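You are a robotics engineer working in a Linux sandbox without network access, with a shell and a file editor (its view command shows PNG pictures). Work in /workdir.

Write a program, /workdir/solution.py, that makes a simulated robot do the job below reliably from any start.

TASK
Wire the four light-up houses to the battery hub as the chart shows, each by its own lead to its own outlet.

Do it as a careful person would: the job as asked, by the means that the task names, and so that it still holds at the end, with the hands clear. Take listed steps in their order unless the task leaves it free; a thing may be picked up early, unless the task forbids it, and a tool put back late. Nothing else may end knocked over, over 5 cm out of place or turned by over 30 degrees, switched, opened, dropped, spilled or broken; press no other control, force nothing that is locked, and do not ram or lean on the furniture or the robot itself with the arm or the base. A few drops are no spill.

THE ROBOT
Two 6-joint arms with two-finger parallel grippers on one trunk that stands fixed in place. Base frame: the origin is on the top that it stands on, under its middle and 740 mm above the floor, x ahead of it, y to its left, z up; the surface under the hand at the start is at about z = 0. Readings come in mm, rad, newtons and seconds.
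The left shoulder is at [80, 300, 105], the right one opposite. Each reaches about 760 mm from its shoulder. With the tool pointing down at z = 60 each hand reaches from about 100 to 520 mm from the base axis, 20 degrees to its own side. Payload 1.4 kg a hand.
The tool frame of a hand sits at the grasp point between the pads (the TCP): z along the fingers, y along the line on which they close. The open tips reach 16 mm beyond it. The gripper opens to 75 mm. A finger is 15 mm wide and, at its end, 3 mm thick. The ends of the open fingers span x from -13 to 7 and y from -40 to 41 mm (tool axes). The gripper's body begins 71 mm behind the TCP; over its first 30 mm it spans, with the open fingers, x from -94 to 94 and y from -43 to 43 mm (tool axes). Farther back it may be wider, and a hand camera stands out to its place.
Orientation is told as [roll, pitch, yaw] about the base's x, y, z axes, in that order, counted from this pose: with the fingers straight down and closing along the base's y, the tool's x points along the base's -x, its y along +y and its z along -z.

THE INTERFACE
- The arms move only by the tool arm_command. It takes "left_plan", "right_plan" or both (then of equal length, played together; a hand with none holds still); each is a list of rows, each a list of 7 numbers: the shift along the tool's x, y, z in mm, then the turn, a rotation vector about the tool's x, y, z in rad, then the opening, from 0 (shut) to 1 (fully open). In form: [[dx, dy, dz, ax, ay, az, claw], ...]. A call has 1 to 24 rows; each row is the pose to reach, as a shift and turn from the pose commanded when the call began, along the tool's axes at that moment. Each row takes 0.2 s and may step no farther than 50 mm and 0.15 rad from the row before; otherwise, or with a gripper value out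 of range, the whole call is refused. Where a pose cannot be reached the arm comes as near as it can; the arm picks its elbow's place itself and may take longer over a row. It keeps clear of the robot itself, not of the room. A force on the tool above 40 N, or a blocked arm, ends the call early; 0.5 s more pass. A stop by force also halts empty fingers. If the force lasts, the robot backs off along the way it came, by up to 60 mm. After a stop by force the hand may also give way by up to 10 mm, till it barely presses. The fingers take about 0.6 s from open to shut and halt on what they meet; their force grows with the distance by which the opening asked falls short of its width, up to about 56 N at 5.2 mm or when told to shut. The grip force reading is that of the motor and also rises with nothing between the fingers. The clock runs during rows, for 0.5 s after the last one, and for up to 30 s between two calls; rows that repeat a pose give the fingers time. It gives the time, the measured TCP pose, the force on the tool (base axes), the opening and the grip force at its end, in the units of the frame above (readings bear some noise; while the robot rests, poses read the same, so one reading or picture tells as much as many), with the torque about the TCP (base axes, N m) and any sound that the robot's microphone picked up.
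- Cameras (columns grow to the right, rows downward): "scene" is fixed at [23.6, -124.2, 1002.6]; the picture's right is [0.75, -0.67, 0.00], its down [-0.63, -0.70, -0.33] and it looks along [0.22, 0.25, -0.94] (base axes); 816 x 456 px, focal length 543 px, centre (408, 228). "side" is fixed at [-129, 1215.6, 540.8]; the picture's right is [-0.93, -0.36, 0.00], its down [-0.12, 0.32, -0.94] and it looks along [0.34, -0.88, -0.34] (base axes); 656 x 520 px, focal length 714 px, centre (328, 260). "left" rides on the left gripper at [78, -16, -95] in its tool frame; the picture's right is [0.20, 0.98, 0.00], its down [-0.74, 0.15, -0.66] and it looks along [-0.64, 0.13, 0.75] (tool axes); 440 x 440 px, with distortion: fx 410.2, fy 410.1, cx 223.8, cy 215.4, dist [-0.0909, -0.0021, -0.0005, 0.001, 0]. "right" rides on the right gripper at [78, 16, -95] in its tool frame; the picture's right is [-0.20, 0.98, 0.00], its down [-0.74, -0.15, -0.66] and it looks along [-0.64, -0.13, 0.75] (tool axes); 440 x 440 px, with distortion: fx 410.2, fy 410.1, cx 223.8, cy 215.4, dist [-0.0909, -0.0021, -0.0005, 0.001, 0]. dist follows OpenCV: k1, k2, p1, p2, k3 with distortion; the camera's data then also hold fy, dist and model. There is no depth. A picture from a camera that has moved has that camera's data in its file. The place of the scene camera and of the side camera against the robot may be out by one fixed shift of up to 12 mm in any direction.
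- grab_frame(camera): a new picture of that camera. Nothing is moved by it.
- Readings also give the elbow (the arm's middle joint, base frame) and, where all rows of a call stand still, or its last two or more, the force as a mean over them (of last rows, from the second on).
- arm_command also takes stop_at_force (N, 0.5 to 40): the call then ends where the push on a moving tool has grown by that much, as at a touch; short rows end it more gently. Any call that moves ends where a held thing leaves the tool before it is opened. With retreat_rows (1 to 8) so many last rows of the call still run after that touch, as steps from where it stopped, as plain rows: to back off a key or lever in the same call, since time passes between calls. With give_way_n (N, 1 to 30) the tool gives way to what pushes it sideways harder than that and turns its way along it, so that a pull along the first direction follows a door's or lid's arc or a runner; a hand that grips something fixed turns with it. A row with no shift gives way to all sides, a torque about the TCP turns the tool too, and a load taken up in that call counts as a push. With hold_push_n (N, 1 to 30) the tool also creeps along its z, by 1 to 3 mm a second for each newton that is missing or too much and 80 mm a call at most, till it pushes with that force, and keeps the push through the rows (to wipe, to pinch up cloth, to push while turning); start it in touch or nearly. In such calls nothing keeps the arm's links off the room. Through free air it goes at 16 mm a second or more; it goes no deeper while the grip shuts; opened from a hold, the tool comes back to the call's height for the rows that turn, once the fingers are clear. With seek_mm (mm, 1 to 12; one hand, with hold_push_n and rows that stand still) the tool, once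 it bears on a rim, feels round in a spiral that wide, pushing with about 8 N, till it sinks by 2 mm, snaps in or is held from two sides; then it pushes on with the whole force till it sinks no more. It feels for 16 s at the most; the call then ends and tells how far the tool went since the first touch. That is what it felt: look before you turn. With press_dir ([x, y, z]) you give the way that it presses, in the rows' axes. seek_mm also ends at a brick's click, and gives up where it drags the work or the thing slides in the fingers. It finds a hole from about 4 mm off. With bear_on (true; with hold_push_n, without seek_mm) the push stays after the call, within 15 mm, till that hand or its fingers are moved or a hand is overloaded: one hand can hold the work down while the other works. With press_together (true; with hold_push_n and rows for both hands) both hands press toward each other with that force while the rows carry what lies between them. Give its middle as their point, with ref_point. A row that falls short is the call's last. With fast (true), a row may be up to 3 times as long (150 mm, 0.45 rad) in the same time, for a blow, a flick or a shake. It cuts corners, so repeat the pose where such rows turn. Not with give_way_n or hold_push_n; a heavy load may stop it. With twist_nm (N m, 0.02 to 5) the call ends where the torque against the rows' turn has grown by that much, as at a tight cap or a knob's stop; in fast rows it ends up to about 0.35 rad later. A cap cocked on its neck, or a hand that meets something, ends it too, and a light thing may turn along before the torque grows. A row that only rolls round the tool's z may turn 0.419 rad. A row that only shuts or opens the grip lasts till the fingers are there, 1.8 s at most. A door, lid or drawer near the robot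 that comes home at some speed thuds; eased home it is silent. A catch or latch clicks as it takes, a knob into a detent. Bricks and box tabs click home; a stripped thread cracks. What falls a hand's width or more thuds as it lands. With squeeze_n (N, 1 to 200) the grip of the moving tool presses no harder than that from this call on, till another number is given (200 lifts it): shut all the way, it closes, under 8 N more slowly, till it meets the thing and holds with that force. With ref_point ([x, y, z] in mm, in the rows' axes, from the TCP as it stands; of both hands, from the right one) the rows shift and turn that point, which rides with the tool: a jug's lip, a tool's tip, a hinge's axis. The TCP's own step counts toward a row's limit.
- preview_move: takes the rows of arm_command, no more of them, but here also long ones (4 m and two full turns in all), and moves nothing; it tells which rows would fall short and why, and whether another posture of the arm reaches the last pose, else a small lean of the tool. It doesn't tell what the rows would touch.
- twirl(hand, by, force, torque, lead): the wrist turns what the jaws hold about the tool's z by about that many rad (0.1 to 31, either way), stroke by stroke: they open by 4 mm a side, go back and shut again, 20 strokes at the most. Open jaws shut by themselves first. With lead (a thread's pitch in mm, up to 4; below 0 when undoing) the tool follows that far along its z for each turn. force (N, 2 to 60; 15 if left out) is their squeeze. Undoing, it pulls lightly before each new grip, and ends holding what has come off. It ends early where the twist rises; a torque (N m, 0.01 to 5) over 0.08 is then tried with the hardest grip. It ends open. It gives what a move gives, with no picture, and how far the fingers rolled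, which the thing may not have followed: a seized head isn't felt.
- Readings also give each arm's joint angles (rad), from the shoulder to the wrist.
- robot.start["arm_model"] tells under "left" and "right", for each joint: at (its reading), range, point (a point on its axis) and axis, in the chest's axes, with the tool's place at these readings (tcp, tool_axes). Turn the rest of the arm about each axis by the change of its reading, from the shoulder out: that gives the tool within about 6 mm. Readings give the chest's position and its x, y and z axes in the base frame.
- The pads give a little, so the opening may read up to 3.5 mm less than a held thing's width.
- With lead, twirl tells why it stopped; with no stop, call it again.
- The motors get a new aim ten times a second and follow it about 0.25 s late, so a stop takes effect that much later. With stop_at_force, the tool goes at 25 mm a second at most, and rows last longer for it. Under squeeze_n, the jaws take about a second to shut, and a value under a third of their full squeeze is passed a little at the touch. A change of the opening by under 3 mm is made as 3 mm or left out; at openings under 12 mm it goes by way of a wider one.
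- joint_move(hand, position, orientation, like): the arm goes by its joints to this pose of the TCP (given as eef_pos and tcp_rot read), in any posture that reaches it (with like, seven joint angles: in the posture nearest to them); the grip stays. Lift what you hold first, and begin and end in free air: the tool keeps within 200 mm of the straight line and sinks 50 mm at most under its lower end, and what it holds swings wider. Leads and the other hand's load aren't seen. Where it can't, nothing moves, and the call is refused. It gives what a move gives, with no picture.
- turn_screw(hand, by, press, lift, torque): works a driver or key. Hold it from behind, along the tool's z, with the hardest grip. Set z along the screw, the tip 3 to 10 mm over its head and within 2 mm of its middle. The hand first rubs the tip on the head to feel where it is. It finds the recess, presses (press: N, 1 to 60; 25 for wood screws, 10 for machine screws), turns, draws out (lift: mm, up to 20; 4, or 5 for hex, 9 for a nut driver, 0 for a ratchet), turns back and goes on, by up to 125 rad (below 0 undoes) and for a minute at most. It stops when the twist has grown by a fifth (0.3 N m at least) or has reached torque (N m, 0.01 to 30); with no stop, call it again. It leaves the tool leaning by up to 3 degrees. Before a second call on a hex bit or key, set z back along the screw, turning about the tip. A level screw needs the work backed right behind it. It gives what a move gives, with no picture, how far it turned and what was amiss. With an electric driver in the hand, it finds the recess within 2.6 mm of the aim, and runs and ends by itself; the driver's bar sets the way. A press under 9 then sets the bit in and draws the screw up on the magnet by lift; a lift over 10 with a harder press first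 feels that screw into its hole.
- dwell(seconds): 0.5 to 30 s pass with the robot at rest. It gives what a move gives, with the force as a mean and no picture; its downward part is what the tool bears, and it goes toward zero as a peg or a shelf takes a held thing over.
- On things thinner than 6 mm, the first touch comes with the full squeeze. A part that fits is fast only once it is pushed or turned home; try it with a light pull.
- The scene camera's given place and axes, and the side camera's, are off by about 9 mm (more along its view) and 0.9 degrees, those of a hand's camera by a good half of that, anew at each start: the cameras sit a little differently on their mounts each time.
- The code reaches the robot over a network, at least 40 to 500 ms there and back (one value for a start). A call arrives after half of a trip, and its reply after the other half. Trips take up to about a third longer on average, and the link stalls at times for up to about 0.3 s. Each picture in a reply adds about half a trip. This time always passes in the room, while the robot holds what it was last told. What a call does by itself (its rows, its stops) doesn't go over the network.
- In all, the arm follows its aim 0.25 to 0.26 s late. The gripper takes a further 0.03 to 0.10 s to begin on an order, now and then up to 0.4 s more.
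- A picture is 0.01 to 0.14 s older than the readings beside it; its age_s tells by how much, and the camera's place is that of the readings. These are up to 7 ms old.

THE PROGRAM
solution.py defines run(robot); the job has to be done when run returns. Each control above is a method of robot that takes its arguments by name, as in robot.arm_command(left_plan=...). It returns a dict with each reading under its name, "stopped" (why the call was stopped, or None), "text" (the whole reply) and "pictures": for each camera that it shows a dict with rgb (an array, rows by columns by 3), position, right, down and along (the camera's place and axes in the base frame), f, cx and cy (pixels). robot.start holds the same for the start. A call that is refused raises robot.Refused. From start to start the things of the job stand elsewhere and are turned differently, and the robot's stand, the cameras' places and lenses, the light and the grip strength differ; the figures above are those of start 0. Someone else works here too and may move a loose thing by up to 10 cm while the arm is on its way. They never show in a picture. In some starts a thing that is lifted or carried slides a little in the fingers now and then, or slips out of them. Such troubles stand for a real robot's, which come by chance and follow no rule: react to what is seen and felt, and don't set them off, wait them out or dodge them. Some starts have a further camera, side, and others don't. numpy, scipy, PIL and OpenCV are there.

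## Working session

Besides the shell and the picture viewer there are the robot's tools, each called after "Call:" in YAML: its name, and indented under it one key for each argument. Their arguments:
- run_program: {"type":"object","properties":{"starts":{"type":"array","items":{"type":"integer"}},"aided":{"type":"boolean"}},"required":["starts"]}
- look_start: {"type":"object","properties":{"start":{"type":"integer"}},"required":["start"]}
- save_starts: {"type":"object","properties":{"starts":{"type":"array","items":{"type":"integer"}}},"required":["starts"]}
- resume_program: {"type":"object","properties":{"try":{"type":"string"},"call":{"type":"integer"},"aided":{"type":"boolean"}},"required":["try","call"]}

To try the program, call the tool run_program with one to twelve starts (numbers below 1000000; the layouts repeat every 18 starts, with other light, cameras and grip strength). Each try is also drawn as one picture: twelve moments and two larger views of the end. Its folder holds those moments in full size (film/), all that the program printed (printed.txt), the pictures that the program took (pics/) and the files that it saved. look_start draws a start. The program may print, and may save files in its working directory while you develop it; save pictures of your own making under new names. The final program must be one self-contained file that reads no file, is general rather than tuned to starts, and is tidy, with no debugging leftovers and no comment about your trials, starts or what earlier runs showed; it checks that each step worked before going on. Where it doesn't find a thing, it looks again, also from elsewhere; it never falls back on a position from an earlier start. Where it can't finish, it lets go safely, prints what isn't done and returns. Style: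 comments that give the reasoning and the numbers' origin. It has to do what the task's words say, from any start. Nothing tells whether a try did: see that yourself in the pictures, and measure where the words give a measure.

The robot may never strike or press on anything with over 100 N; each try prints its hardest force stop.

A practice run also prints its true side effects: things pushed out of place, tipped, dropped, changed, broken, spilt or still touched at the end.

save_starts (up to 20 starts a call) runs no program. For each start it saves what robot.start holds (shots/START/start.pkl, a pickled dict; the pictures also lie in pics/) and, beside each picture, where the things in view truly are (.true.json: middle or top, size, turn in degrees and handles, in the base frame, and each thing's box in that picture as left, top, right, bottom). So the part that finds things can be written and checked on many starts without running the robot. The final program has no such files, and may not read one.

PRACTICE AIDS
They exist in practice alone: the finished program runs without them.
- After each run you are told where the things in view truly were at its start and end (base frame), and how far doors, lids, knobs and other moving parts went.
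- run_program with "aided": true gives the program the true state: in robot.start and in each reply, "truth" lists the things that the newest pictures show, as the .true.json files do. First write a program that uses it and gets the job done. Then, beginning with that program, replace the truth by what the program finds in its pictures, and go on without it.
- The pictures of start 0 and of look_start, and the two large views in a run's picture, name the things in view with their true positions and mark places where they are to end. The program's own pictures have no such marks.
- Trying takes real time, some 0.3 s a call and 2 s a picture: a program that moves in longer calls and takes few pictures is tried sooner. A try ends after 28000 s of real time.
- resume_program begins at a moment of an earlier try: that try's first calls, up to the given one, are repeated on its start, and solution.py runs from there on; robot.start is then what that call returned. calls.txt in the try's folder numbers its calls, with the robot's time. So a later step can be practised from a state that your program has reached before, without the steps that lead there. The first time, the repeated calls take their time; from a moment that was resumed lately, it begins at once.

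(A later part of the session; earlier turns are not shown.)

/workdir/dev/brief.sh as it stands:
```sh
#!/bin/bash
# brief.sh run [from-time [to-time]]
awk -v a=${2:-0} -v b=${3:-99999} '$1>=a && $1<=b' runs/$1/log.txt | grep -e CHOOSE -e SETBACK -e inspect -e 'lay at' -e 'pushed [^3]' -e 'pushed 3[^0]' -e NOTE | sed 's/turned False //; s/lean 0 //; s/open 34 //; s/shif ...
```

```bash
cd /workdir && cat parts/f_room.py parts/g_survey.py
```

```text
# ---------------------------------------------------------------- what is known of the table

class Fixture:
    """The hub or a house."""

    def __init__(self, shape):
        self.shape, self.pose, self.weight = shape, None, 0
        self.front = np.zeros((0, 3))       # colours seen on a house's front

    def blocks(self):
        if self.shape is hub_shape:
            return [(self.pose, (0, -HUB_HALF, 0), (HUB_DEPTH, HUB_HALF, FIXTURE_TOP))]
        return [(self.pose, (0, -PLINTH_HALF, 0), (PLINTH_DEPTH, PLINTH_HALF, FIXTURE_TOP)),
                (self.pose, (FRONT_X, -FRONT_HALF, 0), (PLINTH_DEPTH, FRONT_HALF, EAVES_Z)),
                (self.pose, (FRONT_X, -FRONT_HALF / 2, 0), (PLINTH_DEPTH, FRONT_HALF / 2, RIDGE_Z))]


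class Socket:
    def __init__(self, name, fixture, place, colour):
        self.name, self.fixture, self.colour = name, fixture, colour
        self.home = Pose(place - X * PLUG_FRONT)        # a seated plug, in the fixture's frame
        self.filled = False     # a plug sticks in it
        self.depth = 0.0        # how far its pin is in
        self.checked = False    # seen so since the hands last moved a lead

    @property
    def seat(self):
        return self.fixture.pose @ self.home


class Plug:
    """A plug that lies loose; sureness tells how clearly its two ends were told apart."""

    def __init__(self, colour, pose, sureness=0.2):
        self.colour, self.pose, self.sureness = colour, pose, sureness

    def update(self, fit):
        if self.pose.R[:, 0] @ fit.pose.R[:, 0] > -0.5:
            self.pose, self.sureness = fit.pose, max(self.sureness, fit.sureness)
        elif fit.sureness >= self.sureness:
            self.pose, self.sureness = fit.pose, fit.sureness
        else:
            self.pose, self.sureness = fit.reverse, self.sureness - fit.sureness


class Room:
    # The arms' bases and the pole of the scene camera between them.
    STAND = [(Pose([60, y, 0]), (-50, -50, 0), (50, 50, 150)) for y in (-300, 300)] + [
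        (Pose(), (-60, -50, 0), (45, 50, 900))]

    def __init__(self):
        self.hub, self.houses, self.sockets, self.plugs = None, [], [], []
        self.span = (-np.inf, np.inf)       # the stretch of table, in y, that the job takes up
        self.cells = np.array(list(itertools.product(range(100, 481, 5), range(-800, 801, 5), [3])), float)
        self.cords = {colour: np.zeros(len(self.cells)) for colour in COLOURS}

    @property
    def fixtures(self):
        return self.houses + [self.hub] * (self.hub is not None)

    def open_sockets(self, colour):
        return [s for s in self.sockets if s.colour == colour and not s.filled]

    def loose(self, colour):
        return [p for p in self.plugs if p.colour == colour]

    def burial(self, socket, plug):
        """From 0 to 1: how much a plug in this socket would be in the way of a loose one."""
        return ramp(norm((socket.seat.at(-X * 15) - plug.pose.p)[:2]), 55, 25)

    def lead_order(self, colours):
        """A wired cord springs into a bow before its sockets. Gives the order in which
        the bows cover the fewest loose plugs, or part the two plugs of a lead: that
        would hook the leads into each other."""
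        def hindrance(colour, other):
            sockets, plugs = [s for s in self.sockets if s.colour == colour], self.loose(other)
            a, b = (s.seat.at(-X * PIN_TIP) for s in sockets)
            depth = np.sqrt(max(2 * (CORD_LENGTH / np.pi) ** 2 - norm(b - a) ** 2 / 4, 0))      # of half an ellipse
            angle = np.linspace(0, np.pi, 30)
            bow = ((a + b) / 2 + np.outer(np.cos(angle), b - a) / 2 - np.outer(np.sin(angle), X * depth))[:, :2]
            inside = np.array([cv2.pointPolygonTest(np.vstack([bow, a[:2] + [99, 0], b[:2] + [99, 0]]).astype(np.float32),
                                                    tuple(p.pose.p[:2].tolist()), True) for p in plugs])
            return (ramp(abs(inside), 45, 20).sum() + 0.15 * (inside > 0).sum() + 0.7 * ((inside > 0).sum() == 1)
                    + 1.5 * sum(self.burial(s, p) for s in sockets for p in plugs))

        costs = {pair: hindrance(*pair) for pair in itertools.permutations(colours, 2)}
        return min(itertools.permutations(colours), key=lambda order: sum(costs[p] for p in itertools.combinations(order, 2)))

    def drop(self, plug):
        self.plugs = [p for p in self.plugs if p is not plug]

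    def before_row(self, points):
        """How far these points lie before the faces with the sockets."""
        faces = np.array(sorted((f.pose.p for f in self.fixtures), key=lambda p: p[1]))
        return np.interp(points[..., 1], faces[:, 1], faces[:, 0]) - points[..., 0]

    def obstacles(self, but=None):
        """A function that gives points' distances from all that a hand must not meet."""
        blocks = self.STAND + [b for f in self.fixtures for b in f.blocks()]
        plugs = [p.pose for p in self.plugs if p is not but] + [s.seat for s in self.sockets if s.filled and s is not but]
        blocks += [(pose, -half, half) for pose in plugs
                   for half in np.array([(PLUG_FRONT, PLUG_HALF, PLUG_HALF), (PIN_TIP, 3, 3)])]
        if np.isfinite(self.span).all():
            # Other things stand beyond the row's ends, none higher than a house's eaves.
            blocks += [(Pose(Y * self.span[0]), (120, -900, 0), (900, 0, EAVES_Z)),
                       (Pose(Y * self.span[1]), (120, 0, 0), (900, 900, EAVES_Z)),
                       (self.hub.pose, (110, -900, 0), (300, 900, 400))]       # the chart and the wall
        low, high = (np.array([b[k] for b in blocks], float) for k in (1, 2))
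        axes = np.array([b[0].R for b in blocks])
        centres = np.array([b[0].at(c) for b, c in zip(blocks, (low + high) / 2)])

        def distances(points):
            out = abs((points - centres[:, None]) @ axes) - (high - low)[:, None] / 2
            return (np.linalg.norm(np.maximum(out, 0), axis=2) + np.minimum(out.max(axis=2), 0)).min(axis=0)
        return distances

    @staticmethod
    def plain(view, points):
        """Would a plug that lay at these points show whole and large enough?"""
        points = np.atleast_2d(points)
        near = (points - view.pose.p) @ view.pose.R[:, 2] < view.f[0] / 1.1
        return near & view.sees(points[:, None] + box((-20, -20, 0), (20, 20, 0))[::2]).all(axis=1) & view.sees(points)

    def note(self, view):
        """Brings the loose plugs and the cords up to date from a picture, and
        gives the plugs that it shows."""
        shown = []
        depth = (self.cells - view.pose.p) @ view.pose.R[:, 2]
        seen = view.sees(self.cells) & (depth > 50) & (depth < 400) & (self.before_row(self.cells) > 15)
        uv = view.project(self.cells[seen])
        for colour in COLOURS:
            if seen.any():
                self.cords[colour][seen] = sample(cv2.dilate(view.likeness(colour), np.ones((5, 5))), uv)
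            wanted = len(self.open_sockets(colour)) if self.sockets else 2
            found = [f for f in find_plugs(view, colour) if self.may_be_loose(view, f, colour)] if wanted else []
            found = sorted(found, key=lambda fit: -fit.rating)[:wanted]
            old, new = self.loose(colour), []
            for fit in found:
                plug = min(old, key=lambda p: norm(p.pose.p - fit.pose.p), default=None)
                if plug is not None and norm(plug.pose.p - fit.pose.p) < 20:
                    old.remove(plug)
                    plug.update(fit)
                else:
                    plug = Plug(colour, fit.pose, fit.sureness)
                new.append(plug)
            shown += new
            # If that makes too many, the one nearest to a newcomer is where that has come from.
            old.sort(key=lambda p: -min([norm(p.pose.p - f.pose.p) for f in found] or [0]))
            new += [p for p in old if not self.plain(view, p.pose.p)[0]]
            self.plugs = [p for p in self.plugs if p.colour != colour] + new[:wanted]
            log("   note", colour, [(f.pose.p.round(), round(np.degrees(f.pose.heading)), round(float(f.rating), 2), f.count) for f in found], when=found)
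        return shown

    def may_be_loose(self, view, fit, colour):
        """Whole plugs rate over 0.8, bits of white things up to 0.7."""
        place = fit.pose.p
        return (fit.rating > (0.72 if colour == "white" else 0.6) and fit.count > 30 and self.before_row(place) > 0
                and self.span[0] - 60 < place[1] < self.span[1] + 60
                and not any(norm(view.project(s.seat.p) - view.project(place)) < 10 * view.scale(s.seat.p)
                            for s in self.sockets if s.filled and s.colour == colour))


# ---------------------------------------------------------------- getting about

class Hands:
    """Both arms; one works while the other waits out of its way."""
    TRAVEL_Z = 85       # a held plug clears the plinths, and has not far to fall

    def __init__(self, robot, room):
        self.room, self.arms = room, [Arm(robot, side) for side in ("left", "right")]
        self.calibration = Calibration(self.arms)
        self.busy = None

    def clearance(self, arm, opening, but=None):
        """A function that gives a pose's clearance; the hand may come to rest turned
        by two degrees about its fingertips."""
        points, distances = hand_points(arm.mount, opening), self.room.obstacles(but)
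        doubt = 0.035 * np.linalg.norm(points - Z * 16, axis=1)
        return lambda pose: float((distances(pose.at(points)) - doubt).min())

    def way(self, arm, goal, opening, but=None):
        """The stops on the shortest clear way to a pose, or None."""
        clearance = self.clearance(arm, max(opening, arm.width), but)
        needed = min(8, clearance(arm.pose), clearance(goal)) - 2
        lowest = self.TRAVEL_Z if norm((goal.p - arm.pose.p)[:2]) > 60 else 0

        def by_ways(pose):
            shifts = {(dx, 0, max(0, z - pose.p[2])) for dx in (0, -70, 70) for z in (lowest, 135, 185)}
            return [pose.moved(shift) for shift in sorted(shifts) if arm.kin.solve(pose.moved(shift))[1] > 0.02] or [pose]

        def clear(stops):
            q = arm.q
            for a, b in zip([arm.pose] + stops, stops):
                try:
                    route = arm.kin.route(a, q, b, 200)
                except Trouble:
                    return False
                q = route[-1]
                if any(clearance(arm.kin.forward(step)[0]) < needed for step in route):
                    return False
            return True

        middle = [[], [hand_pose(arm.kin.base + [270, 0, 150], 0, 0.3)]]
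        ways = [[a] * (norm(a.p - arm.pose.p) > 5) + m + [b] * (norm(b.p - goal.p) > 5) + [goal]
                for a, m, b in itertools.product(by_ways(arm.pose), middle, by_ways(goal))]
        ways.sort(key=lambda stops: sum(norm(a.p - b.p) + 10 for a, b in zip([arm.pose] + stops, stops)))
        return next((stops for stops in ways[:60] if clear(stops)), None)

    def travel(self, arm, goal, opening=None, but=None):
        """Takes a hand to a pose, first parking the other."""
        if self.busy not in (None, arm):
            self.park(self.busy)
        opening = arm.opening if opening is None else opening
        stops = self.way(arm, goal, opening, but)
        if stops is None:
            raise Trouble(f"no clear way for the {arm.side} hand")
        self.busy = arm
        for stop in stops:
            arm.move(stop, opening=opening)
        log("  travel", arm.side, len(stops), "legs to", goal.p.round(), "miss", (arm.pose.p - goal.p).round(1))

    def park(self, arm):
        """High over its own side of the table."""
        out = np.sign(arm.kin.base[1])
        self.travel(arm, hand_pose(arm.kin.base + [230, 80 * out, 190], 0.3 * out, 0.35))
        self.busy = None

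    def look_at(self, point, distance=250, tilts=(0.15, 0.3, 0.0, 0.45), heading=None, turn=0.0, above=0.33, opening=75,
                arms=None):
        """A view with this point above the picture's middle (by that tangent), where
        the fingers don't hide it; along the heading if there is one, else along the arm."""
        options = []
        for arm, (rank, tilt), aside in itertools.product(arms or self.arms, enumerate(tilts), np.arange(-6, 7) / 4):
            if heading is None or abs(aside) < 0.8:
                axes = hand_pose(point, turn + aside + (arm.kin.bearing(point) if heading is None else heading), tilt).R
                ray = arm.eye.R @ [0, -above, 1] / np.hypot(above, 1)
                pose = Pose(point - axes @ (arm.eye.p + distance * ray), axes)
                cost = 0.4 * rank + abs(aside) * (1 if heading is None else 3) + 1.2 * (arm is not self.busy)
                options.append((cost, arm, pose))
        clearances = {arm: self.clearance(arm, opening) for arm in self.arms}
        for _, arm, pose in sorted(options, key=lambda option: option[0]):
            if clearances[arm](pose) > 10 and arm.kin.solve(pose)[1] > 0.05 and self.way(arm, pose, opening):
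                self.travel(arm, pose, opening)
                return arm.look()
        return None

# ---------------------------------------------------------------- the survey

def tones(view, points):
    """The colours at those of the points that are seen, as logs against the table."""
    uv = view.project(points[view.sees(points)])
    return np.stack([sample(m, uv) for m in (view.red, view.blue, view.light)], -1) if len(uv) else np.zeros((0, 3))


def note_fixtures(hands, room, view, place):
    """Looks for the hub and the houses round a place; true fits have a support
    over 0.8, false ones under 0.5."""
    guesses = [Pose(place * [1, 1, 0] + Y * y) for y in (-80, -40, 0, 40, 80)]
    fits = [(fit, shape) for shape in (hub_shape, house_shape) for fit in search(view, shape, guesses, (-0.14, 0, 0.14))
            if fit.support > 0.7 and fit.count > 70 and fit.shares.get(0, 0) > 0.5]
    log(" row", place, [(s.__name__[:3], f.pose.p.round(), round(f.support, 2), f.count) for f, s in fits])
    for fit, shape in fits:
        if shape is hub_shape:
            fixture = room.hub = room.hub or Fixture(shape)
        else:
            known = [h for h in room.houses if norm((h.pose.p - fit.pose.p) * [0.6, 1, 0]) < 45]
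            fixture = known[0] if known else Fixture(shape)
            room.houses += [] if known else [fixture]
            fixture.front = np.vstack([fixture.front, tones(view, fit.pose.at(patch(X * FRONT_X, 0, 84, 30, 28, 15)))])
        fixture.weight = max(fixture.weight, fit.count * fit.support)
        hands.calibration.learn(view, fixture, fit)


def find_fixtures(hands, room):
    """Sweeps the far side of the table, first to the left, then to the right,
    and again along other lines until the hub and four houses are seen."""
    def complete():
        return room.hub is not None and len(room.houses) == 4

    def look(place, heading=0.0, arms=None):
        view = hands.look_at(place, 245, (0.15, 0.3, 0.45), heading, above=0.12, arms=arms)
        if view:
            note_fixtures(hands, room, view, place)
            views.append(view)

    views = []
    # The hands can plug in up to x = 480 or so; a look takes in 100 mm to either side.
    for x, first in ((430, 300), (400, 250), (460, 250), (430, 275)):
        for ys in (range(first, 801, 100), range(first - 100, -701, -100)):
            for y in ys:
                if not complete() and min([abs(f.pose.p[1] - y) for f in room.fixtures] or [0]) < 260:
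                    look(np.array([x, y, SOCKET_Z]))
    if not complete():
        raise Trouble("the hub and four houses were not all found")
    for fixture in room.fixtures:
        if fixture.weight < 130 or (fixture is not room.hub and len(fixture.front) < 120):
            look(fixture.pose.at(Z * SOCKET_Z))
    places = [f.pose.p[1] for f in room.fixtures]
    room.span = (min(places) - 115, max(places) + 115)
    # Each hand looks at the hub from two sides, which sets the joints' errors apart.
    for arm in sorted(hands.arms, key=lambda a: a is not hands.busy):
        for heading in (0, 0.8 * np.sign(arm.kin.bearing(room.hub.pose.p))):
            look(room.hub.pose.at(Z * SOCKET_Z), heading, [arm])
    for view in views:
        view.arm.place(view)
        room.note(view)
    log("fixtures", [(f.pose.p.round(), round(np.degrees(f.pose.heading), 1), round(f.weight), len(f.front)) for f in room.fixtures])
    log("errors", hands.calibration.state[:18].reshape(2, 9) * ([57.3] * 6 + [1] * 3))


def best_match(scores):
    """The column for each row, each used once, and its lead over the next best match."""
    totals = sorted((sum(scores[k, c] for k, c in enumerate(order)), order)
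                    for order in itertools.permutations(range(4)))
    return totals[-1][1], totals[-1][0] - totals[-2][0]


def read_row(view, row, houses):
    """How well a row of the chart fits each house, each colour and each number;
    all zero where its field is hidden."""
    icon, name, bar, square = (row.at(patch(0, *field, 9)) for field in (CHART_ICON, CHART_NAME, CHART_BAR, CHART_SQUARE))
    scores = np.zeros((3, 4))
    if view.sees(icon).mean() > 0.6 and view.sees(name).mean() > 0.3:
        # Against the table, the paper round the name is a little redder and lighter.
        tone = tones(view, icon).mean(axis=0) - np.median(tones(view, name), axis=0) + [0.15, -0.05, 0.5]
        scores[0] = [-np.sum(((tone - house.front.mean(axis=0)) * [2, 2, 1]) ** 2) for house in houses]
    if view.sees(bar).mean() > 0.3:
        scores[1] = [sample(view.likeness(c), view.project(bar[view.sees(bar)])).mean() for c in COLOURS]
    if view.sees(square).all():
        scores[2] = [fit_shape(view, lambda v, p, lines=lines: [lines(v, p)], row, spread_of([0.7] * 3 + [0.01] * 3),
                               (2, 2)).support for lines in CHART_DIGITS.values()]
    return scores


def read_chart(hands, room):
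    """Reads which house takes which lead and which outlet, looking from more
    places until each of the three columns is beyond doubt."""
    chart = room.hub.pose @ Pose([210, -170, 90], rot(Y * 0.5))
    scores = np.zeros((4, 3, 4))
    for along, turn in ((180, 0), (180, 0), (60, 0), (220, -0.3), (150, 0.3), (300, 0), (-50, 0), (220, 0.3)):
        view = hands.look_at(chart.at([0, along, 75]), 500, (0.7, 0.8, 0.6), room.hub.pose.heading, turn, 0.22, 0)
        fits = view and search(view, chart_shape, [chart.moved(Y * y) for y in range(-160, 161, 80)])
        log(" chart", fits and (fits[0].pose.p.round(), round(fits[0].support, 2), fits[0].count))
        # Shifted by one row, the fit's support is 0.8 at the most.
        if not fits or fits[0].support < 0.87 or fits[0].count < 150:
            continue
        chart = fits[0].pose
        view = view.hiding([pose.at(box(low, high)) for house in room.houses for pose, low, high in house.blocks()], 3)
        scores += [read_row(view, chart @ Pose(row), room.houses) for row in CHART_ROWS]
        (houses, colours, numbers), leads = zip(*(best_match(scores[:, k]) for k in range(3)))
        log("  ", houses, colours, numbers, np.round(leads, 2))
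        if min(leads) > 0.3:
            for house, colour, number in zip(houses, colours, numbers):
                house, colour = room.houses[house], COLOURS[colour]
                room.sockets += [Socket(f"outlet {number + 1}", room.hub, outlet(number + 1), colour),
                                 Socket("its house", house, Z * SOCKET_Z, colour)]
                print(f"{colour} lead: outlet {number + 1} to the house at y = {house.pose.p[1]:.0f}")
            return
    raise Trouble("the chart could not be read")


def hunt(hands, room, colour, near=None, turn=0.0):
    """Looks over the table, first where this lead was last seen, until all its
    loose plugs are known. Tells whether they are."""
    spots = room.cells[(room.cells[:, :2] % 20 == 0).all(axis=1)] + Z * 4.5
    spots = spots[(room.before_row(spots) > 8) & (spots[:, 1] > room.span[0] - 40) & (spots[:, 1] < room.span[1] + 40)]
    middle = room.hub.pose.at([-150, 50, 0])
    while len(room.loose(colour)) < len(room.open_sockets(colour)):
        if not len(spots):
            return False
        hints = [p.pose.p for p in room.loose(colour)] or [middle]
        cord = room.cells[room.cords[colour] > 0.6]
        apart = np.linalg.norm(spots[:, None] - spots, axis=2)
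        worth = np.exp(-np.linalg.norm(spots - (hints[0] if near is None else near), axis=1) / 120)
        if len(cord) and near is None:
            worth += 0.5 * np.exp(-np.linalg.norm(spots[:, None] - cord, axis=2).min(axis=1) / 60)
        best = ((apart < 70) @ worth).argmax() if near is None else worth.argmax()
        view = hands.look_at(spots[best], turn=turn)
        done, near = apart[best] < 30, None
        log(" hunt", colour, spots[best], view is not None)
        if view:
            room.note(view)
            done |= room.plain(view, spots)
        spots = spots[~done]
    return True
```

Call:
run_program:
  starts: [0,3]

```text
start 0: the program ran to its end; ended at 1437 s after 762 calls; force stops 0; side effects: none; picture: runs/016_start0/film.png
truly, at the start (base frame, mm): yellow lead middle [343.0, -20.0, 4.0]; yellow plug middle [265.0, 111.0, 8.0], turned 140.0 degrees; yellow plug middle [318.0, 104.0, 8.0], turned -110.0 degrees; white lead middle [290.0, 341.0, 2.0]; white plug middle [333.0, 200.0, 8.0], turned -78.0 degrees; white plug middle [366.0, 233.0, 8.0], turned -62.0 degrees; red lead middle [363.0, -56.0, 3.0]; red plug middle [356.0, 86.0, 8.0], turned -89.0 degrees; red plug middle [398.0, 75.0, 8.0], turned 49.0 degrees; blue lead middle [162.0, 408.0, 2.0]; blue plug middle [210.0, 269.0, 8.0], turned -66.0 degrees; blue plug middle [242.0, 303.0, 8.0], turned -69.0 degrees; tall turned pedestal middle [405.0, -255.0, 36.0], turned 0.0 degrees; gold deer middle [410.0, -342.0, 28.0], turned -95.0 degrees; short turned pedestal middle [330.0, -265.0, 26.0], turned 0.0 degrees; short turned pedestal middle [330.0, -342.0, 26.0], turned 0.0 degrees
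truly, at the end (base frame, mm): yellow lead middle [347.0, 285.0, 31.0]; yellow plug middle [411.0, 500.0, 32.0], turned 56.0 degrees; yellow plug middle [411.0, 160.0, 32.0], turned 75.0 degrees; white lead middle [322.0, 257.0, 19.0]; white plug middle [411.0, 80.0, 32.0], turned 89.0 degrees; white plug middle [410.0, 399.0, 32.0], turned 75.0 degrees; red lead middle [374.0, 249.0, 30.0]; red plug middle [411.0, 301.0, 32.0], turned -2.0 degrees; red plug middle [411.0, 41.0, 32.0], turned -29.0 degrees; blue lead middle [287.0, 10.0, 13.0]; blue plug middle [411.0, -110.0, 32.0], turned -113.0 degrees; blue plug middle [410.0, 120.0, 32.0], turned 89.0 degrees; gingham village house middle [322.0, -432.0, 53.0], turned -94.0 degrees; checked village house middle [250.0, -432.0, 53.0], turned -91.0 degrees; short turned pedestal middle [330.0, -342.0, 26.0], turned 0.0 degrees; snow roof middle [252.0, -295.0, 24.0], turned -87.0 degrees
blue lead: outlet 2 to the house at y = -108
red lead: outlet 4 to the house at y = 305
white lead: outlet 3 to the house at y = 405
yellow lead: outlet 1 to the house at y = 506
setback: the red plug is no longer where it was
setback: the blue plug is not home in outlet 2
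setback: the white plug did not find outlet 3
all eight plugs are home

start 3: the program ran to its end; ended at 767 s after 494 calls; force stops 0; side effects: none; picture: runs/016_start3/film.png
truly, at the start (base frame, mm): yellow lead middle [180.0, -104.0, 2.0]; yellow plug middle [237.0, 32.0, 8.0], turned -125.0 degrees; yellow plug middle [267.0, -5.0, 8.0], turned -103.0 degrees; white lead middle [312.0, 206.0, 3.0]; white plug middle [315.0, 62.0, 8.0], turned -82.0 degrees; white plug middle [356.0, 84.0, 8.0], turned -73.0 degrees; red lead middle [361.0, -146.0, 2.0]; red plug middle [322.0, -3.0, 8.0], turned -77.0 degrees; red plug middle [367.0, -14.0, 8.0], turned -93.0 degrees; blue lead middle [283.0, 344.0, 2.0]; blue plug middle [244.0, 201.0, 8.0], turned -100.0 degrees; blue plug middle [290.0, 212.0, 8.0], turned -116.0 degrees; tall turned pedestal middle [405.0, -355.0, 36.0], turned 0.0 degrees; lamp post middle [490.0, -348.0, 41.0], turned 0.0 degrees; short turned pedestal middle [330.0, -365.0, 26.0], turned 0.0 degrees; gold deer middle [410.0, -442.0, 28.0], turned -95.0 degrees
truly, at the end (base frame, mm): yellow lead middle [308.0, 228.0, 11.0]; yellow plug middle [411.0, 400.0, 32.0], turned 68.0 degrees; yellow plug middle [411.0, 60.0, 32.0], turned -78.0 degrees; white lead middle [331.0, 131.0, 18.0]; white plug middle [410.0, -20.0, 32.0], turned -93.0 degrees; white plug middle [411.0, 300.0, 32.0], turned -136.0 degrees; red lead middle [329.0, 30.0, 18.0]; red plug middle [411.0, 200.0, 32.0], turned 61.0 degrees; red plug middle [411.0, -60.0, 32.0], turned -69.0 degrees; blue lead middle [337.0, -66.0, 21.0]; blue plug middle [411.0, -210.0, 32.0], turned 105.0 degrees; blue plug middle [411.0, 20.0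, 32.0], turned -108.0 degrees; snow roof middle [252.0, -395.0, 24.0], turned -87.0 degrees; short turned pedestal middle [330.0, -365.0, 26.0], turned 0.0 degrees; short turned pedestal middle [330.0, -442.0, 26.0], turned 0.0 degrees; tall turned pedestal middle [405.0, -355.0, 36.0], turned 0.0 degrees
blue lead: outlet 2 to the house at y = -207
red lead: outlet 4 to the house at y = 202
white lead: outlet 3 to the house at y = 304
yellow lead: outlet 1 to the house at y = 404
setback: the yellow plug is no longer where it was
all eight plugs are home
```

View /workdir/runs/016_start0/film.png

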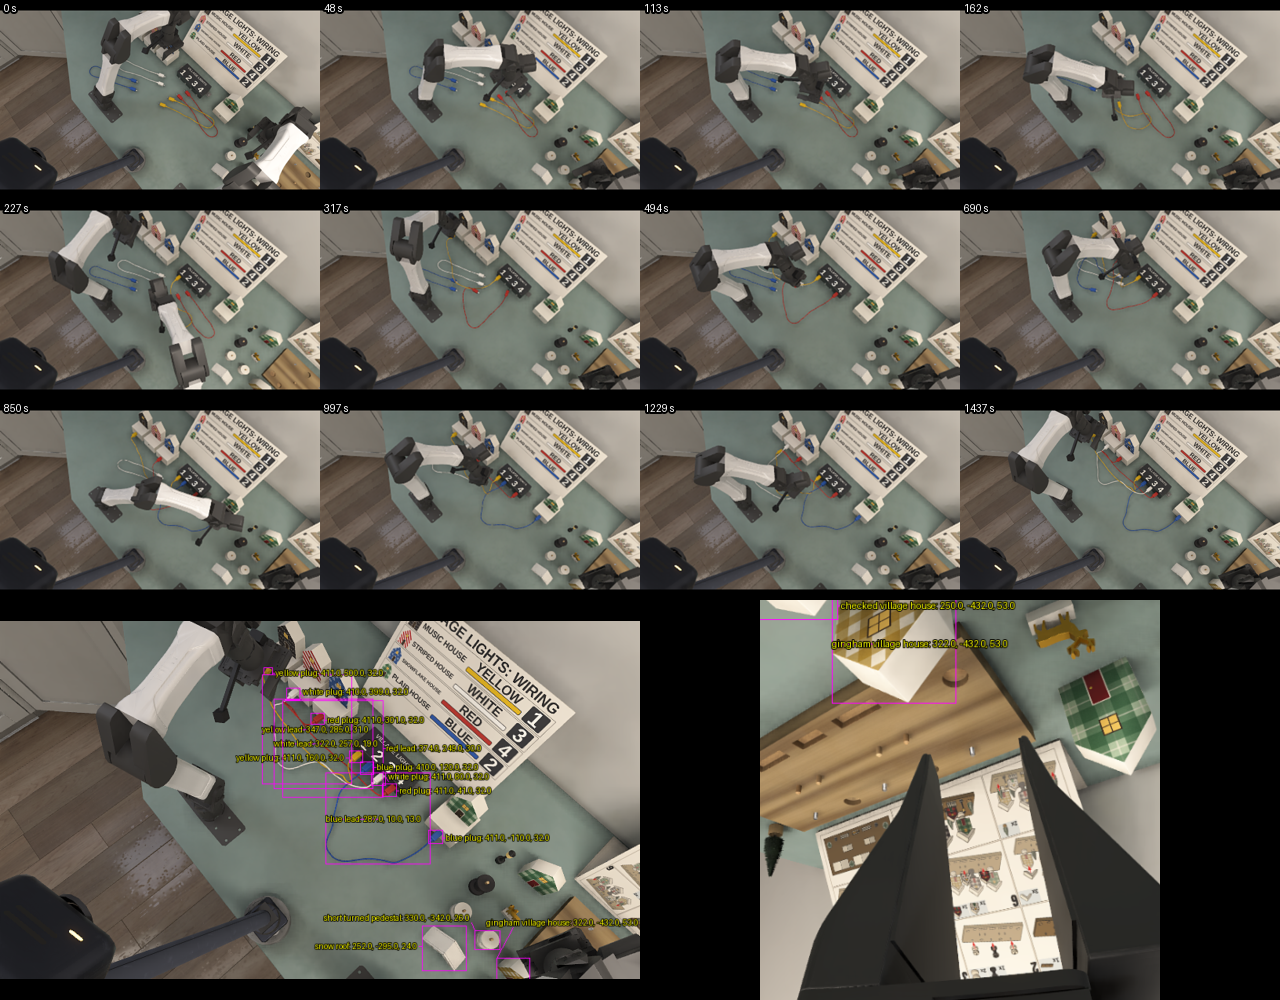

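```bash
cd /workdir && dev/brief.sh 016_start0; echo; dev/brief.sh 016_start3
```

```text
 102 v16 NOTE order ('yellow', 'red', 'blue', 'white')
 102 v16 CHOOSE yellow [312. 110. 6] 117 left tilt 0.3 turned True None 4.2
 127 v21 lay at [260. 180. 7.5] 34
 145 v22 CHOOSE yellow [255. 184. 11] 47 left outlet 1 1.3
 205 v37 inspect yellow outlet 1 [-0. -0.1 0.2] [0.7 -0.7 -0.2] support 1.0 94 inside 1.0
 205 v37 CHOOSE yellow [250. 124. 9] 63 right None 4.4
 221 v38 NOTE cords [10. 11] landing -5
 240 v44 lay at [240. 200. 7.5] 34
 256 v45 CHOOSE yellow [242. 205. 13] 52 left its house 2.2
 322 v61 NOTE missed [0.2 3.3 3.2]
 345 v67 inspect yellow its house [1.2 0.3 -0.4] [1.9 0.4 0.4] support 0.97 95 inside 1.0
 345 v67 NOTE order ('red', 'blue', 'white')
 345 v67 CHOOSE red [391. 77. 8] 89 right lean -0.3 open 26 outlet 4 3.4
 416 v85 NOTE missed [0.7 3.1 3.1]
 443 v92 inspect red outlet 4 [0.2 -0. 0.4] [1.3 0.7 0.4] support 1.0 92 inside 1.0
 443 v92 CHOOSE red [347. 101. 6] 76 left tilt 0.3 turned True None 4.2
 461 v93 SETBACK the red plug is no longer where it was
 469 v94 CHOOSE red [281. 196. 7] -78 left its house 1.0
 533 v110 inspect red its house [1. 0.3 -0.4] [2. 0.2 0.7] support 0.92 90 inside 1.0
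 533 v110 NOTE order ('blue', 'white')
 533 v110 CHOOSE blue [234. 303. 10] -69 left outlet 2 1.8
 542 v111 NOTE cords [8. 10. 11. 12. 13] landing -5
 632 v131 inspect blue outlet 2 [-2.9 -0.7 -0.2] [1.1 1.5 0.4] support 0.15 99 inside 0.0
 632 v131 SETBACK the blue plug is not home in outlet 2
 654 v135 CHOOSE blue [410. 213. 6] -24 left open 26 outlet 2 2.8
 662 v136 NOTE cords [-13. -12. -11. -22. -21. -20. -19] landing 0
 725 v156 NOTE missed [-0.6 -3.1 2.4]
 748 v164 NOTE missed [-0.6 -3.2 -0.8]
 780 v174 inspect blue outlet 2 [0.5 0.2 0.4] [-4.6 0.7 -1.1] support 1.0 93 inside 1.0
 780 v174 CHOOSE blue [200. 268. 9] -50 left tilt 0.3 lean -0.3 open 26 None 6.0
 788 v175 NOTE cords [12. 13] landing 0
 804 v180 lay at [240. 300. 7.5] -69
 816 v181 CHOOSE blue [233. 302. 8] -50 left its house 3.0
 881 v199 inspect blue its house [1.1 0.5 -0.4] [4.4 0.4 0.6] support 0.94 90 inside 1.0
 886 v200 NOTE order ('white',)
 886 v200 CHOOSE white [351. 241. 5] -78 left its house 0.7
 942 v215 NOTE missed [-0.4 -4.9 0.1]
 976 v225 inspect white its house [0.2 -0.9 0.1] [-0.7 0.4 3.2] support 0.99 96 inside 1.0
 976 v225 CHOOSE white [325. 205. 7] -64 left outlet 3 1.0
 1051 v244 NOTE missed [-19.8 52.2 -4.2]
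 1084 v252 NOTE missed [-19.4 51.2 -3.5]
 1117 v260 NOTE missed [-20.1 50.4 -2.3]
 1151 v268 NOTE missed [-20.6 49.3 -1.5]
 1183 v276 NOTE missed [-20.9 49.7 -3.3]
 1215 v284 NOTE missed [-20.7 49.1 -2.8]
 1218 v284 SETBACK the white plug did not find outlet 3
 1218 v284 lay at [280. 180. 7.5] 0
 1234 v285 CHOOSE white [278. 173. 10] -21 left outlet 3 1.4
 1283 v298 inspect white outlet 3 [-0.2 -0.1 0.2] [-0.7 -0.4 -0.2] support 1.0 92 inside 1.0
 1288 v299 inspect blue its house [1. 0.3 -0.5] [0.9 0.5 -0. ] support 1.0 74 inside 1.0
 1292 v300 inspect blue outlet 2 [-0.6 -0.4 0.2] [-10.8 0.2 1.1] support 1.0 82 inside 1.0
 1292 v300 inspect red outlet 4 [-0. 1.1 -0.3] [0.6 -0.4 -3.1] support 1.0 86 inside 1.0
 1292 v300 inspect white outlet 3 [0.1 0.1 0.2] [-0.2 -0.1 -0.3] support 1.0 84 inside 1.0
 1292 v300 inspect yellow outlet 1 [-0.1 -0.5 -0.1] [0.7 -0.6 1.2] support 0.99 80 inside 1.0
 1296 v301 inspect red its house [-0.4 1.1 -0.2] [2.7 0.7 -1.8] support 1.0 83 inside 1.0
 1300 v302 inspect white its house [-0.3 -1. -0.4] [-0.7 0.5 3.3] support 1.0 79 inside 1.0
 1303 v303 inspect yellow its house [-2.3 -0. 0.1] [-0.1 -0. 0. ] support 0.07 83 inside 0.0
 1363 v315 NOTE order ('yellow',)
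 1363 v315 CHOOSE yellow [355. 413. 10] 1 left its house 0.7
 1411 v327 inspect yellow its house [1. 0.4 -0.3] [1.7 0.5 0.2] support 1.0 95 inside 1.0
 1418 v328 inspect blue its house [0.8 0.2 -0.4] [0.9 0.3 -0.2] support 1.0 66 inside 1.0
 1422 v329 inspect blue outlet 2 [-0.8 -0.2 0.2] [-10.9 0.1 0.6] support 1.0 80 inside 1.0
 1422 v329 inspect red outlet 4 [-0. 1.2 -0.3] [0.9 -0.3 -3.3] support 1.0 83 inside 1.0
 1422 v329 inspect white outlet 3 [0.1 0.2 0.2] [-0.2 0. -0.6] support 1.0 80 inside 1.0
 1422 v329 inspect yellow outlet 1 [-0.3 -0.3 0. ] [1.1 -0.6 0.6] support 0.99 78 inside 1.0
 1427 v330 inspect red its house [-0.4 1. -0.3] [2.3 0.8 -1.4] support 0.99 83 inside 1.0
 1430 v331 inspect white its house [-0.7 -0.9 -0.3] [-1.2 0.3 3. ] support 1.0 85 inside 1.0
 1433 v332 inspect yellow its house [-0.1 -0. -0.3] [1.4 0.4 0.3] support 1.0 83 inside 1.0

 91 v17 NOTE order ('red', 'blue', 'white', 'yellow')
 91 v17 CHOOSE red [360. -10. 4] 101 right outlet 4 0.9
 104 v18 NOTE cords [10. 11] landing -5
 154 v34 inspect red outlet 4 [0.1 0.2 0.4] [0.2 0.5 -0.1] support 1.0 98 inside 1.0
 154 v34 CHOOSE red [317. 1. 6] 98 right None 3.7
 175 v40 lay at [280. -80. 7.5] 0
 192 v41 CHOOSE red [277. -79. 8] 1 left its house 1.7
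 240 v53 inspect red its house [1.5 0.6 -0.7] [3.5 0.6 0.3] support 0.97 96 inside 1.0
 240 v53 NOTE order ('blue', 'white', 'yellow')
 240 v53 CHOOSE blue [283. 222. 6] -97 left outlet 2 1.7
 302 v73 inspect blue outlet 2 [0.1 -0.1 0.6] [0.5 0.1 -0.4] support 1.0 95 inside 1.0
 302 v73 CHOOSE blue [241. 203. 7] -98 left None 4.2
 332 v81 lay at [200. 120. 7.5] 34
 351 v82 CHOOSE blue [200. 117. 10] 31 right lean 0.15 open 26 its house 3.4
 417 v99 inspect blue its house [0.7 0. -0.4] [-3.2 0.1 -0.7] support 0.92 95 inside 1.0
 421 v100 NOTE order ('white', 'yellow')
 421 v100 CHOOSE white [351. 89. 6] -65 left its house 0.9
 483 v119 inspect white its house [-0.2 0.3 0.1] [1.4 -0.2 -0.1] support 1.0 96 inside 1.0
 486 v120 CHOOSE white [338. 40. 9] -22 left outlet 3 1.1
 535 v136 inspect white outlet 3 [-1. 0.1 0.8] [-1.6 0.1 -0.9] support 0.82 93 inside 0.68
 535 v136 NOTE order ('yellow',)
 535 v136 CHOOSE yellow [261. -1. 8] 59 right lean 0.3 open 26 outlet 1 6.4
 590 v155 NOTE missed [1.8 2.6 1.5]
 617 v164 inspect yellow outlet 1 [0.1 0. 0.6] [0.9 -0.4 0.3] support 1.0 95 inside 1.0
 617 v164 CHOOSE yellow [267. 25. 8] 45 left its house 2.0
 629 v165 SETBACK the yellow plug is no longer where it was
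 629 v165 CHOOSE yellow [206. 78. 10] 51 right None 4.6
 642 v166 NOTE cords [10. 11] landing -5
 666 v177 lay at [240. 40. 7.5] 17
 676 v178 CHOOSE yellow [234. 36. 11] 17 left lean -0.15 open 26 its house 3.7
 688 v179 NOTE cords [10. 11] landing -5
 742 v199 inspect yellow its house [1.3 0.4 -0.4] [2.6 1.1 0.9] support 0.92 90 inside 1.0
 748 v200 inspect blue its house [0.2 -0. -0.5] [-1.1 0.4 -0.2] support 0.99 84 inside 1.0
 751 v201 inspect blue outlet 2 [-0.3 -0.1 0.5] [2.9 0.3 -0. ] support 0.95 83 inside 1.0
 751 v201 inspect red outlet 4 [0.2 0. 0.2] [-0.3 -0. 0.1] support 1.0 79 inside 1.0
 751 v201 inspect white outlet 3 [-0.9 -0. 0.6] [4.9 -1. -0.4] support 0.65 82 inside 0.62
 751 v201 inspect yellow outlet 1 [-0. -0.2 0.6] [-2.5 -1.1 -0.6] support 1.0 87 inside 1.0
 759 v202 inspect red its house [0.5 0. -0.5] [0.1 0.6 0. ] support 0.99 83 inside 1.0
 762 v203 inspect white its house [-0. 0.2 -0.3] [0.8 0.6 0.3] support 1.0 84 inside 1.0
 764 v204 inspect yellow its house [0.3 -0. -0.5] [1.3 0.8 0.8] support 1.0 84 inside 1.0
```

```bash
cd /workdir && awk '$1>=976 && $1<=1090' runs/016_start0/log.txt | cut -c1-170; ls runs/016_start0 runs/016_start0/film; ls runs/016_start0/pics | wc -l; cat dev/sheet.py; cat dev/x_debug.py
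```

```text
  976 v225     sight [416.9 405.7   0.2] [0.4 -0.2  0.5] 0.99 173
  976 v225   inspect white its house [0.2 -0.9  0.1] [-0.7  0.4  3.2] support 0.99 96 inside 1.0
  976 v225 CHOOSE white [325. 205.   7] -64 left tilt 0.5 turned False lean 0 open 34 shift 0.0 outlet 3 1.0
  983 v225   travel left 2 legs to [315. 225.  63] miss [5.7  0.1 -0.6]
  983 v226    note white [[326,202, 6], -64, 0.87, 74)]
  986 v227      fit [324.  203.2   8. ] -64 0.72 76
  986 v227    down 19 0 miss [-2.1 -3.8  0.9] [-2.   1.   0.9] [-15. -27.  -8.  15.  20.  27]
  989 v228      fit [321.8 207.8  10.9] -64 0.64 79
  989 v228    down 19 0 miss [-5.1 -2.8  0.2] [-0.6  1.2  0. ] [-15. -21.  -8.  17.  20.  28]
  991 v229      fit [322.3 208.9  11.9] -64 0.61 73
  991 v229    down 19 0 miss [0.9 -2.4  0.1] [-0.2 -0.6 -0.4] [-19. -15.  -8.  17.  20.  29]
  994 v230      fit [324.8 204.9   7.7] -64 0.63 75
  994 v230    down 0 0 miss [5.1  0.7 -3.8] [-0.1  0.1  0.5] [-19. -15.  -5.  17.  20.  29]
  997 v231      fit [324.5 203.2   7.9] -64 0.77 76
  997 v231    down 0 0 miss [2.5 -3.4 -1.9] [-0.8  0.3  0. ] [-19. -14.  -3.  22.  20.  29]
  999 v232      fit [323.9 203.3   8. ] -64 0.64 79
  999 v232    down 0 0 miss [0.5 -1.  -0.2] [-0.2  0.1  0.2] [-19. -11.  -3.  21.  20.  29]
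 1002 v233     hold [-0.2 -0.1 -0.1] [-0.3  0.4  0.5] w 14.0 known 0.46 best 0.77 92
 1005 v234     hold [0.9  0.1 -0.2] [0.9 2.3 0.1] w 14.0 known 0.55 best 0.61 88
 1015 v234   travel left 3 legs to [296.  82.  70] miss [0.3 61.6 -1.4]
 1015 v235     hold [0.4  0.  -0.3] [-0.9 -0.3  0.5] w 14.0 known 0.56 best 0.78 92
 1018 v236     sight [417.   97.9  -0.2] [-1.1  0.7  0.4] 0.88 170
 1018 v236    tip [-44.8  61.2  10.1] [13.5 -0.1  2. ]
 1023 v237     sight [417.4  97.5  -0.4] [-1.3  0.6  0.5] 0.86 148
 1023 v237    tip [-27.9  59.4  -1.7] [12.9  1.3  3.2]
 1027 v238     sight [417.4  97.7  -0.4] [-1.3  0.6  0.5] 0.85 143
 1027 v238    tip [-21.3  57.9  -3.1] [13.7  2.3  2. ]
 1031 v239     sight [417.3  97.3  -0.4] [-1.3  0.6  0.6] 0.88 142
 1031 v239    tip [-20.8  57.5  -1.9] [13.8  2.4  1.9]
 1035 v240     sight [417.2  97.3  -0.3] [-1.3  0.7  0.4] 0.89 150
 1035 v240    tip [-21.1  52.7  -2.7] [12.9  2.7  1.7]
 1039 v241     sight [416.9  97.4  -0.5] [-1.3  0.7  0.3] 0.87 152
 1039 v241    tip [-21.1  52.3  -2.3] [13.   2.6  1.7]
 1043 v242     sight [417.   97.3  -0.5] [-1.3  0.7  0.2] 0.84 151
 1043 v242    tip [-21.3  52.2  -2.8] [13.   2.6  1.7]
 1046 v243     sight [417.2  97.2  -0.6] [-1.3  0.6  0.3] 0.86 153
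 1046 v243    tip [-21.3  51.8  -2.9] [13.1  2.5  1.6]
 1051 v244     sight [419.9  99.1   0.4] [-1.2  0.2  0.6] 0.87 144
 1051 v244    tip [-19.8  52.2  -4.2] [11.4  4.9  2. ]
 1051 v244 NOTE missed [-19.8  52.2  -4.2]
 1055 v245     sight [416.7  96.5   1. ] [-1.2  0.6  0.6] 0.81 166
 1055 v245    tip [-25.9  50.4  -2.7] [11.6  2.3  1.4]
 1060 v246     sight [417.3  97.   -0.2] [-1.2  0.6  0.4] 0.87 167
 1060 v246    tip [-21.5  50.1   1.1] [12.7  2.2  1.9]
 1063 v247     sight [417.3  97.2  -0.5] [-1.2  0.6  0.4] 0.88 170
 1063 v247    tip [-21.5  49.9   1.5] [12.9  2.2  1.8]
 1068 v248     sight [417.3  97.3  -0.7] [-1.2  0.6  0.3] 0.85 162
 1068 v248    tip [-21.6  50.5  -0.9] [13.2  2.5  1.9]
 1071 v249     sight [416.9  97.4  -0.8] [-1.3  0.7  0.3] 0.86 162
 1071 v249    tip [-21.7  50.5  -1.1] [13.4  2.3  1.9]
 1075 v250     sight [417.2  97.7  -0.8] [-1.3  0.7  0.2] 0.88 162
 1075 v250    tip [-21.6  50.6  -1.7] [13.2  2.5  2.1]
 1079 v251     sight [417.3  97.3  -0.3] [-1.3  0.6  0.3] 0.85 162
 1079 v251    tip [-21.6  50.5  -1.1] [13.2  2.4  2. ]
 1084 v252     sight [419.1  98.9   0.3] [-1.2  0.4  0.8] 0.81 150
 1084 v252    tip [-19.4  51.2  -3.5] [11.5  4.7  2.1]
 1084 v252 NOTE missed [-19.4  51.2  -3.5]
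 1088 v253     sight [416.8  97.1   1.1] [-1.1  0.6  0.6] 0.8 183
 1088 v253    tip [-27.9  48.   -2. ] [11.   2.3  0.9]
runs/016_start0:
calls.txt
film
film.png
log.txt
pics
printed.txt
solution.py
views.pkl

runs/016_start0/film:
00_0s.png
01_48s.png
02_113s.png
03_162s.png
04_227s.png
05_317s.png
06_494s.png
07_690s.png
08_850s.png
09_997s.png
10_1229s.png
11_1437s.png
674
exec(open('/workdir/dev/lib.py').read())
run=sys.argv[1];cols=int(sys.argv[2]);size=int(sys.argv[3]);pick=[]
for a in sys.argv[4:]:
    pick+=list(range(int(a.split('-')[0]),int(a.split('-')[1])+1)) if '-' in a else [int(a)]
sheet(run,cols,pick or None,size)
import pickle,time
np.set_printoptions(suppress=True,precision=2,linewidth=250)
LOG=open('log.txt','w');CLOCK=[0.0];NV=[0];VF=open('views.pkl','wb')
def log(*a,when=True):
    if when:
        s=' '.join(str(x) for x in a).replace('array','').replace('np.float64','').replace('np.int64','')
        for _ in range(4): s=s.replace('  ]',']').replace('[ ','[').replace(',  ',', ').replace('., ',',').replace('.]',']').replace('([','[').replace('])',']')
        LOG.write(f"{CLOCK[0]:5.0f} v{NV[0]-1:<3} {s}\n");LOG.flush()
def show(p): return f"{p.p.round(1)} {np.degrees(rotvec(p.R)).round(1)}"
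_look,_take=Arm.look,Arm.take
def look(self):
    v=_look(self);NV[0]+=1
    pickle.dump((f"{NV[0]-1} {self.side[0]} t{CLOCK[0]:.0f}",v.rgb.clip(0,255).astype(np.uint8),v.pose.p,v.pose.R,v.tool.p,v.tool.R,v.f,v.c,v.dist,float(self.width)),VF);VF.flush()
    return v
def take(self,r):
    CLOCK[0]=r['clock'];_take(self,r)
Arm.look,Arm.take=look,take
```

```bash
cd /workdir && python3 dev/sheet.py 016_start0 4 400 225 226 229 230 231 232 233 234 237 244 284 285; stat -c '%y %n' runs/016_start0/* runs/016_start3/* | head -30
```

```text
1970-01-01 00:00:00.000000000 +0000 runs/016_start0/calls.txt
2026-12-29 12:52:47.164723439 +0000 runs/016_start0/film
1970-01-01 00:00:00.000000000 +0000 runs/016_start0/film.png
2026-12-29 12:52:24.029292888 +0000 runs/016_start0/log.txt
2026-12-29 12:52:22.040687094 +0000 runs/016_start0/pics
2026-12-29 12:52:24.029292888 +0000 runs/016_start0/printed.txt
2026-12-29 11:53:11.487698626 +0000 runs/016_start0/solution.py
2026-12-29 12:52:22.052722239 +0000 runs/016_start0/views.pkl
1970-01-01 00:00:00.000000000 +0000 runs/016_start3/calls.txt
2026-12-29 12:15:19.796616001 +0000 runs/016_start3/film
1970-01-01 00:00:00.000000000 +0000 runs/016_start3/film.png
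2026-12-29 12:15:04.585820792 +0000 runs/016_start3/log.txt
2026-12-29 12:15:02.913908641 +0000 runs/016_start3/pics
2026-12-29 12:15:04.585820792 +0000 runs/016_start3/printed.txt
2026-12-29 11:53:10.485728703 +0000 runs/016_start3/solution.py
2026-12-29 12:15:02.924615194 +0000 runs/016_start3/views.pkl
```

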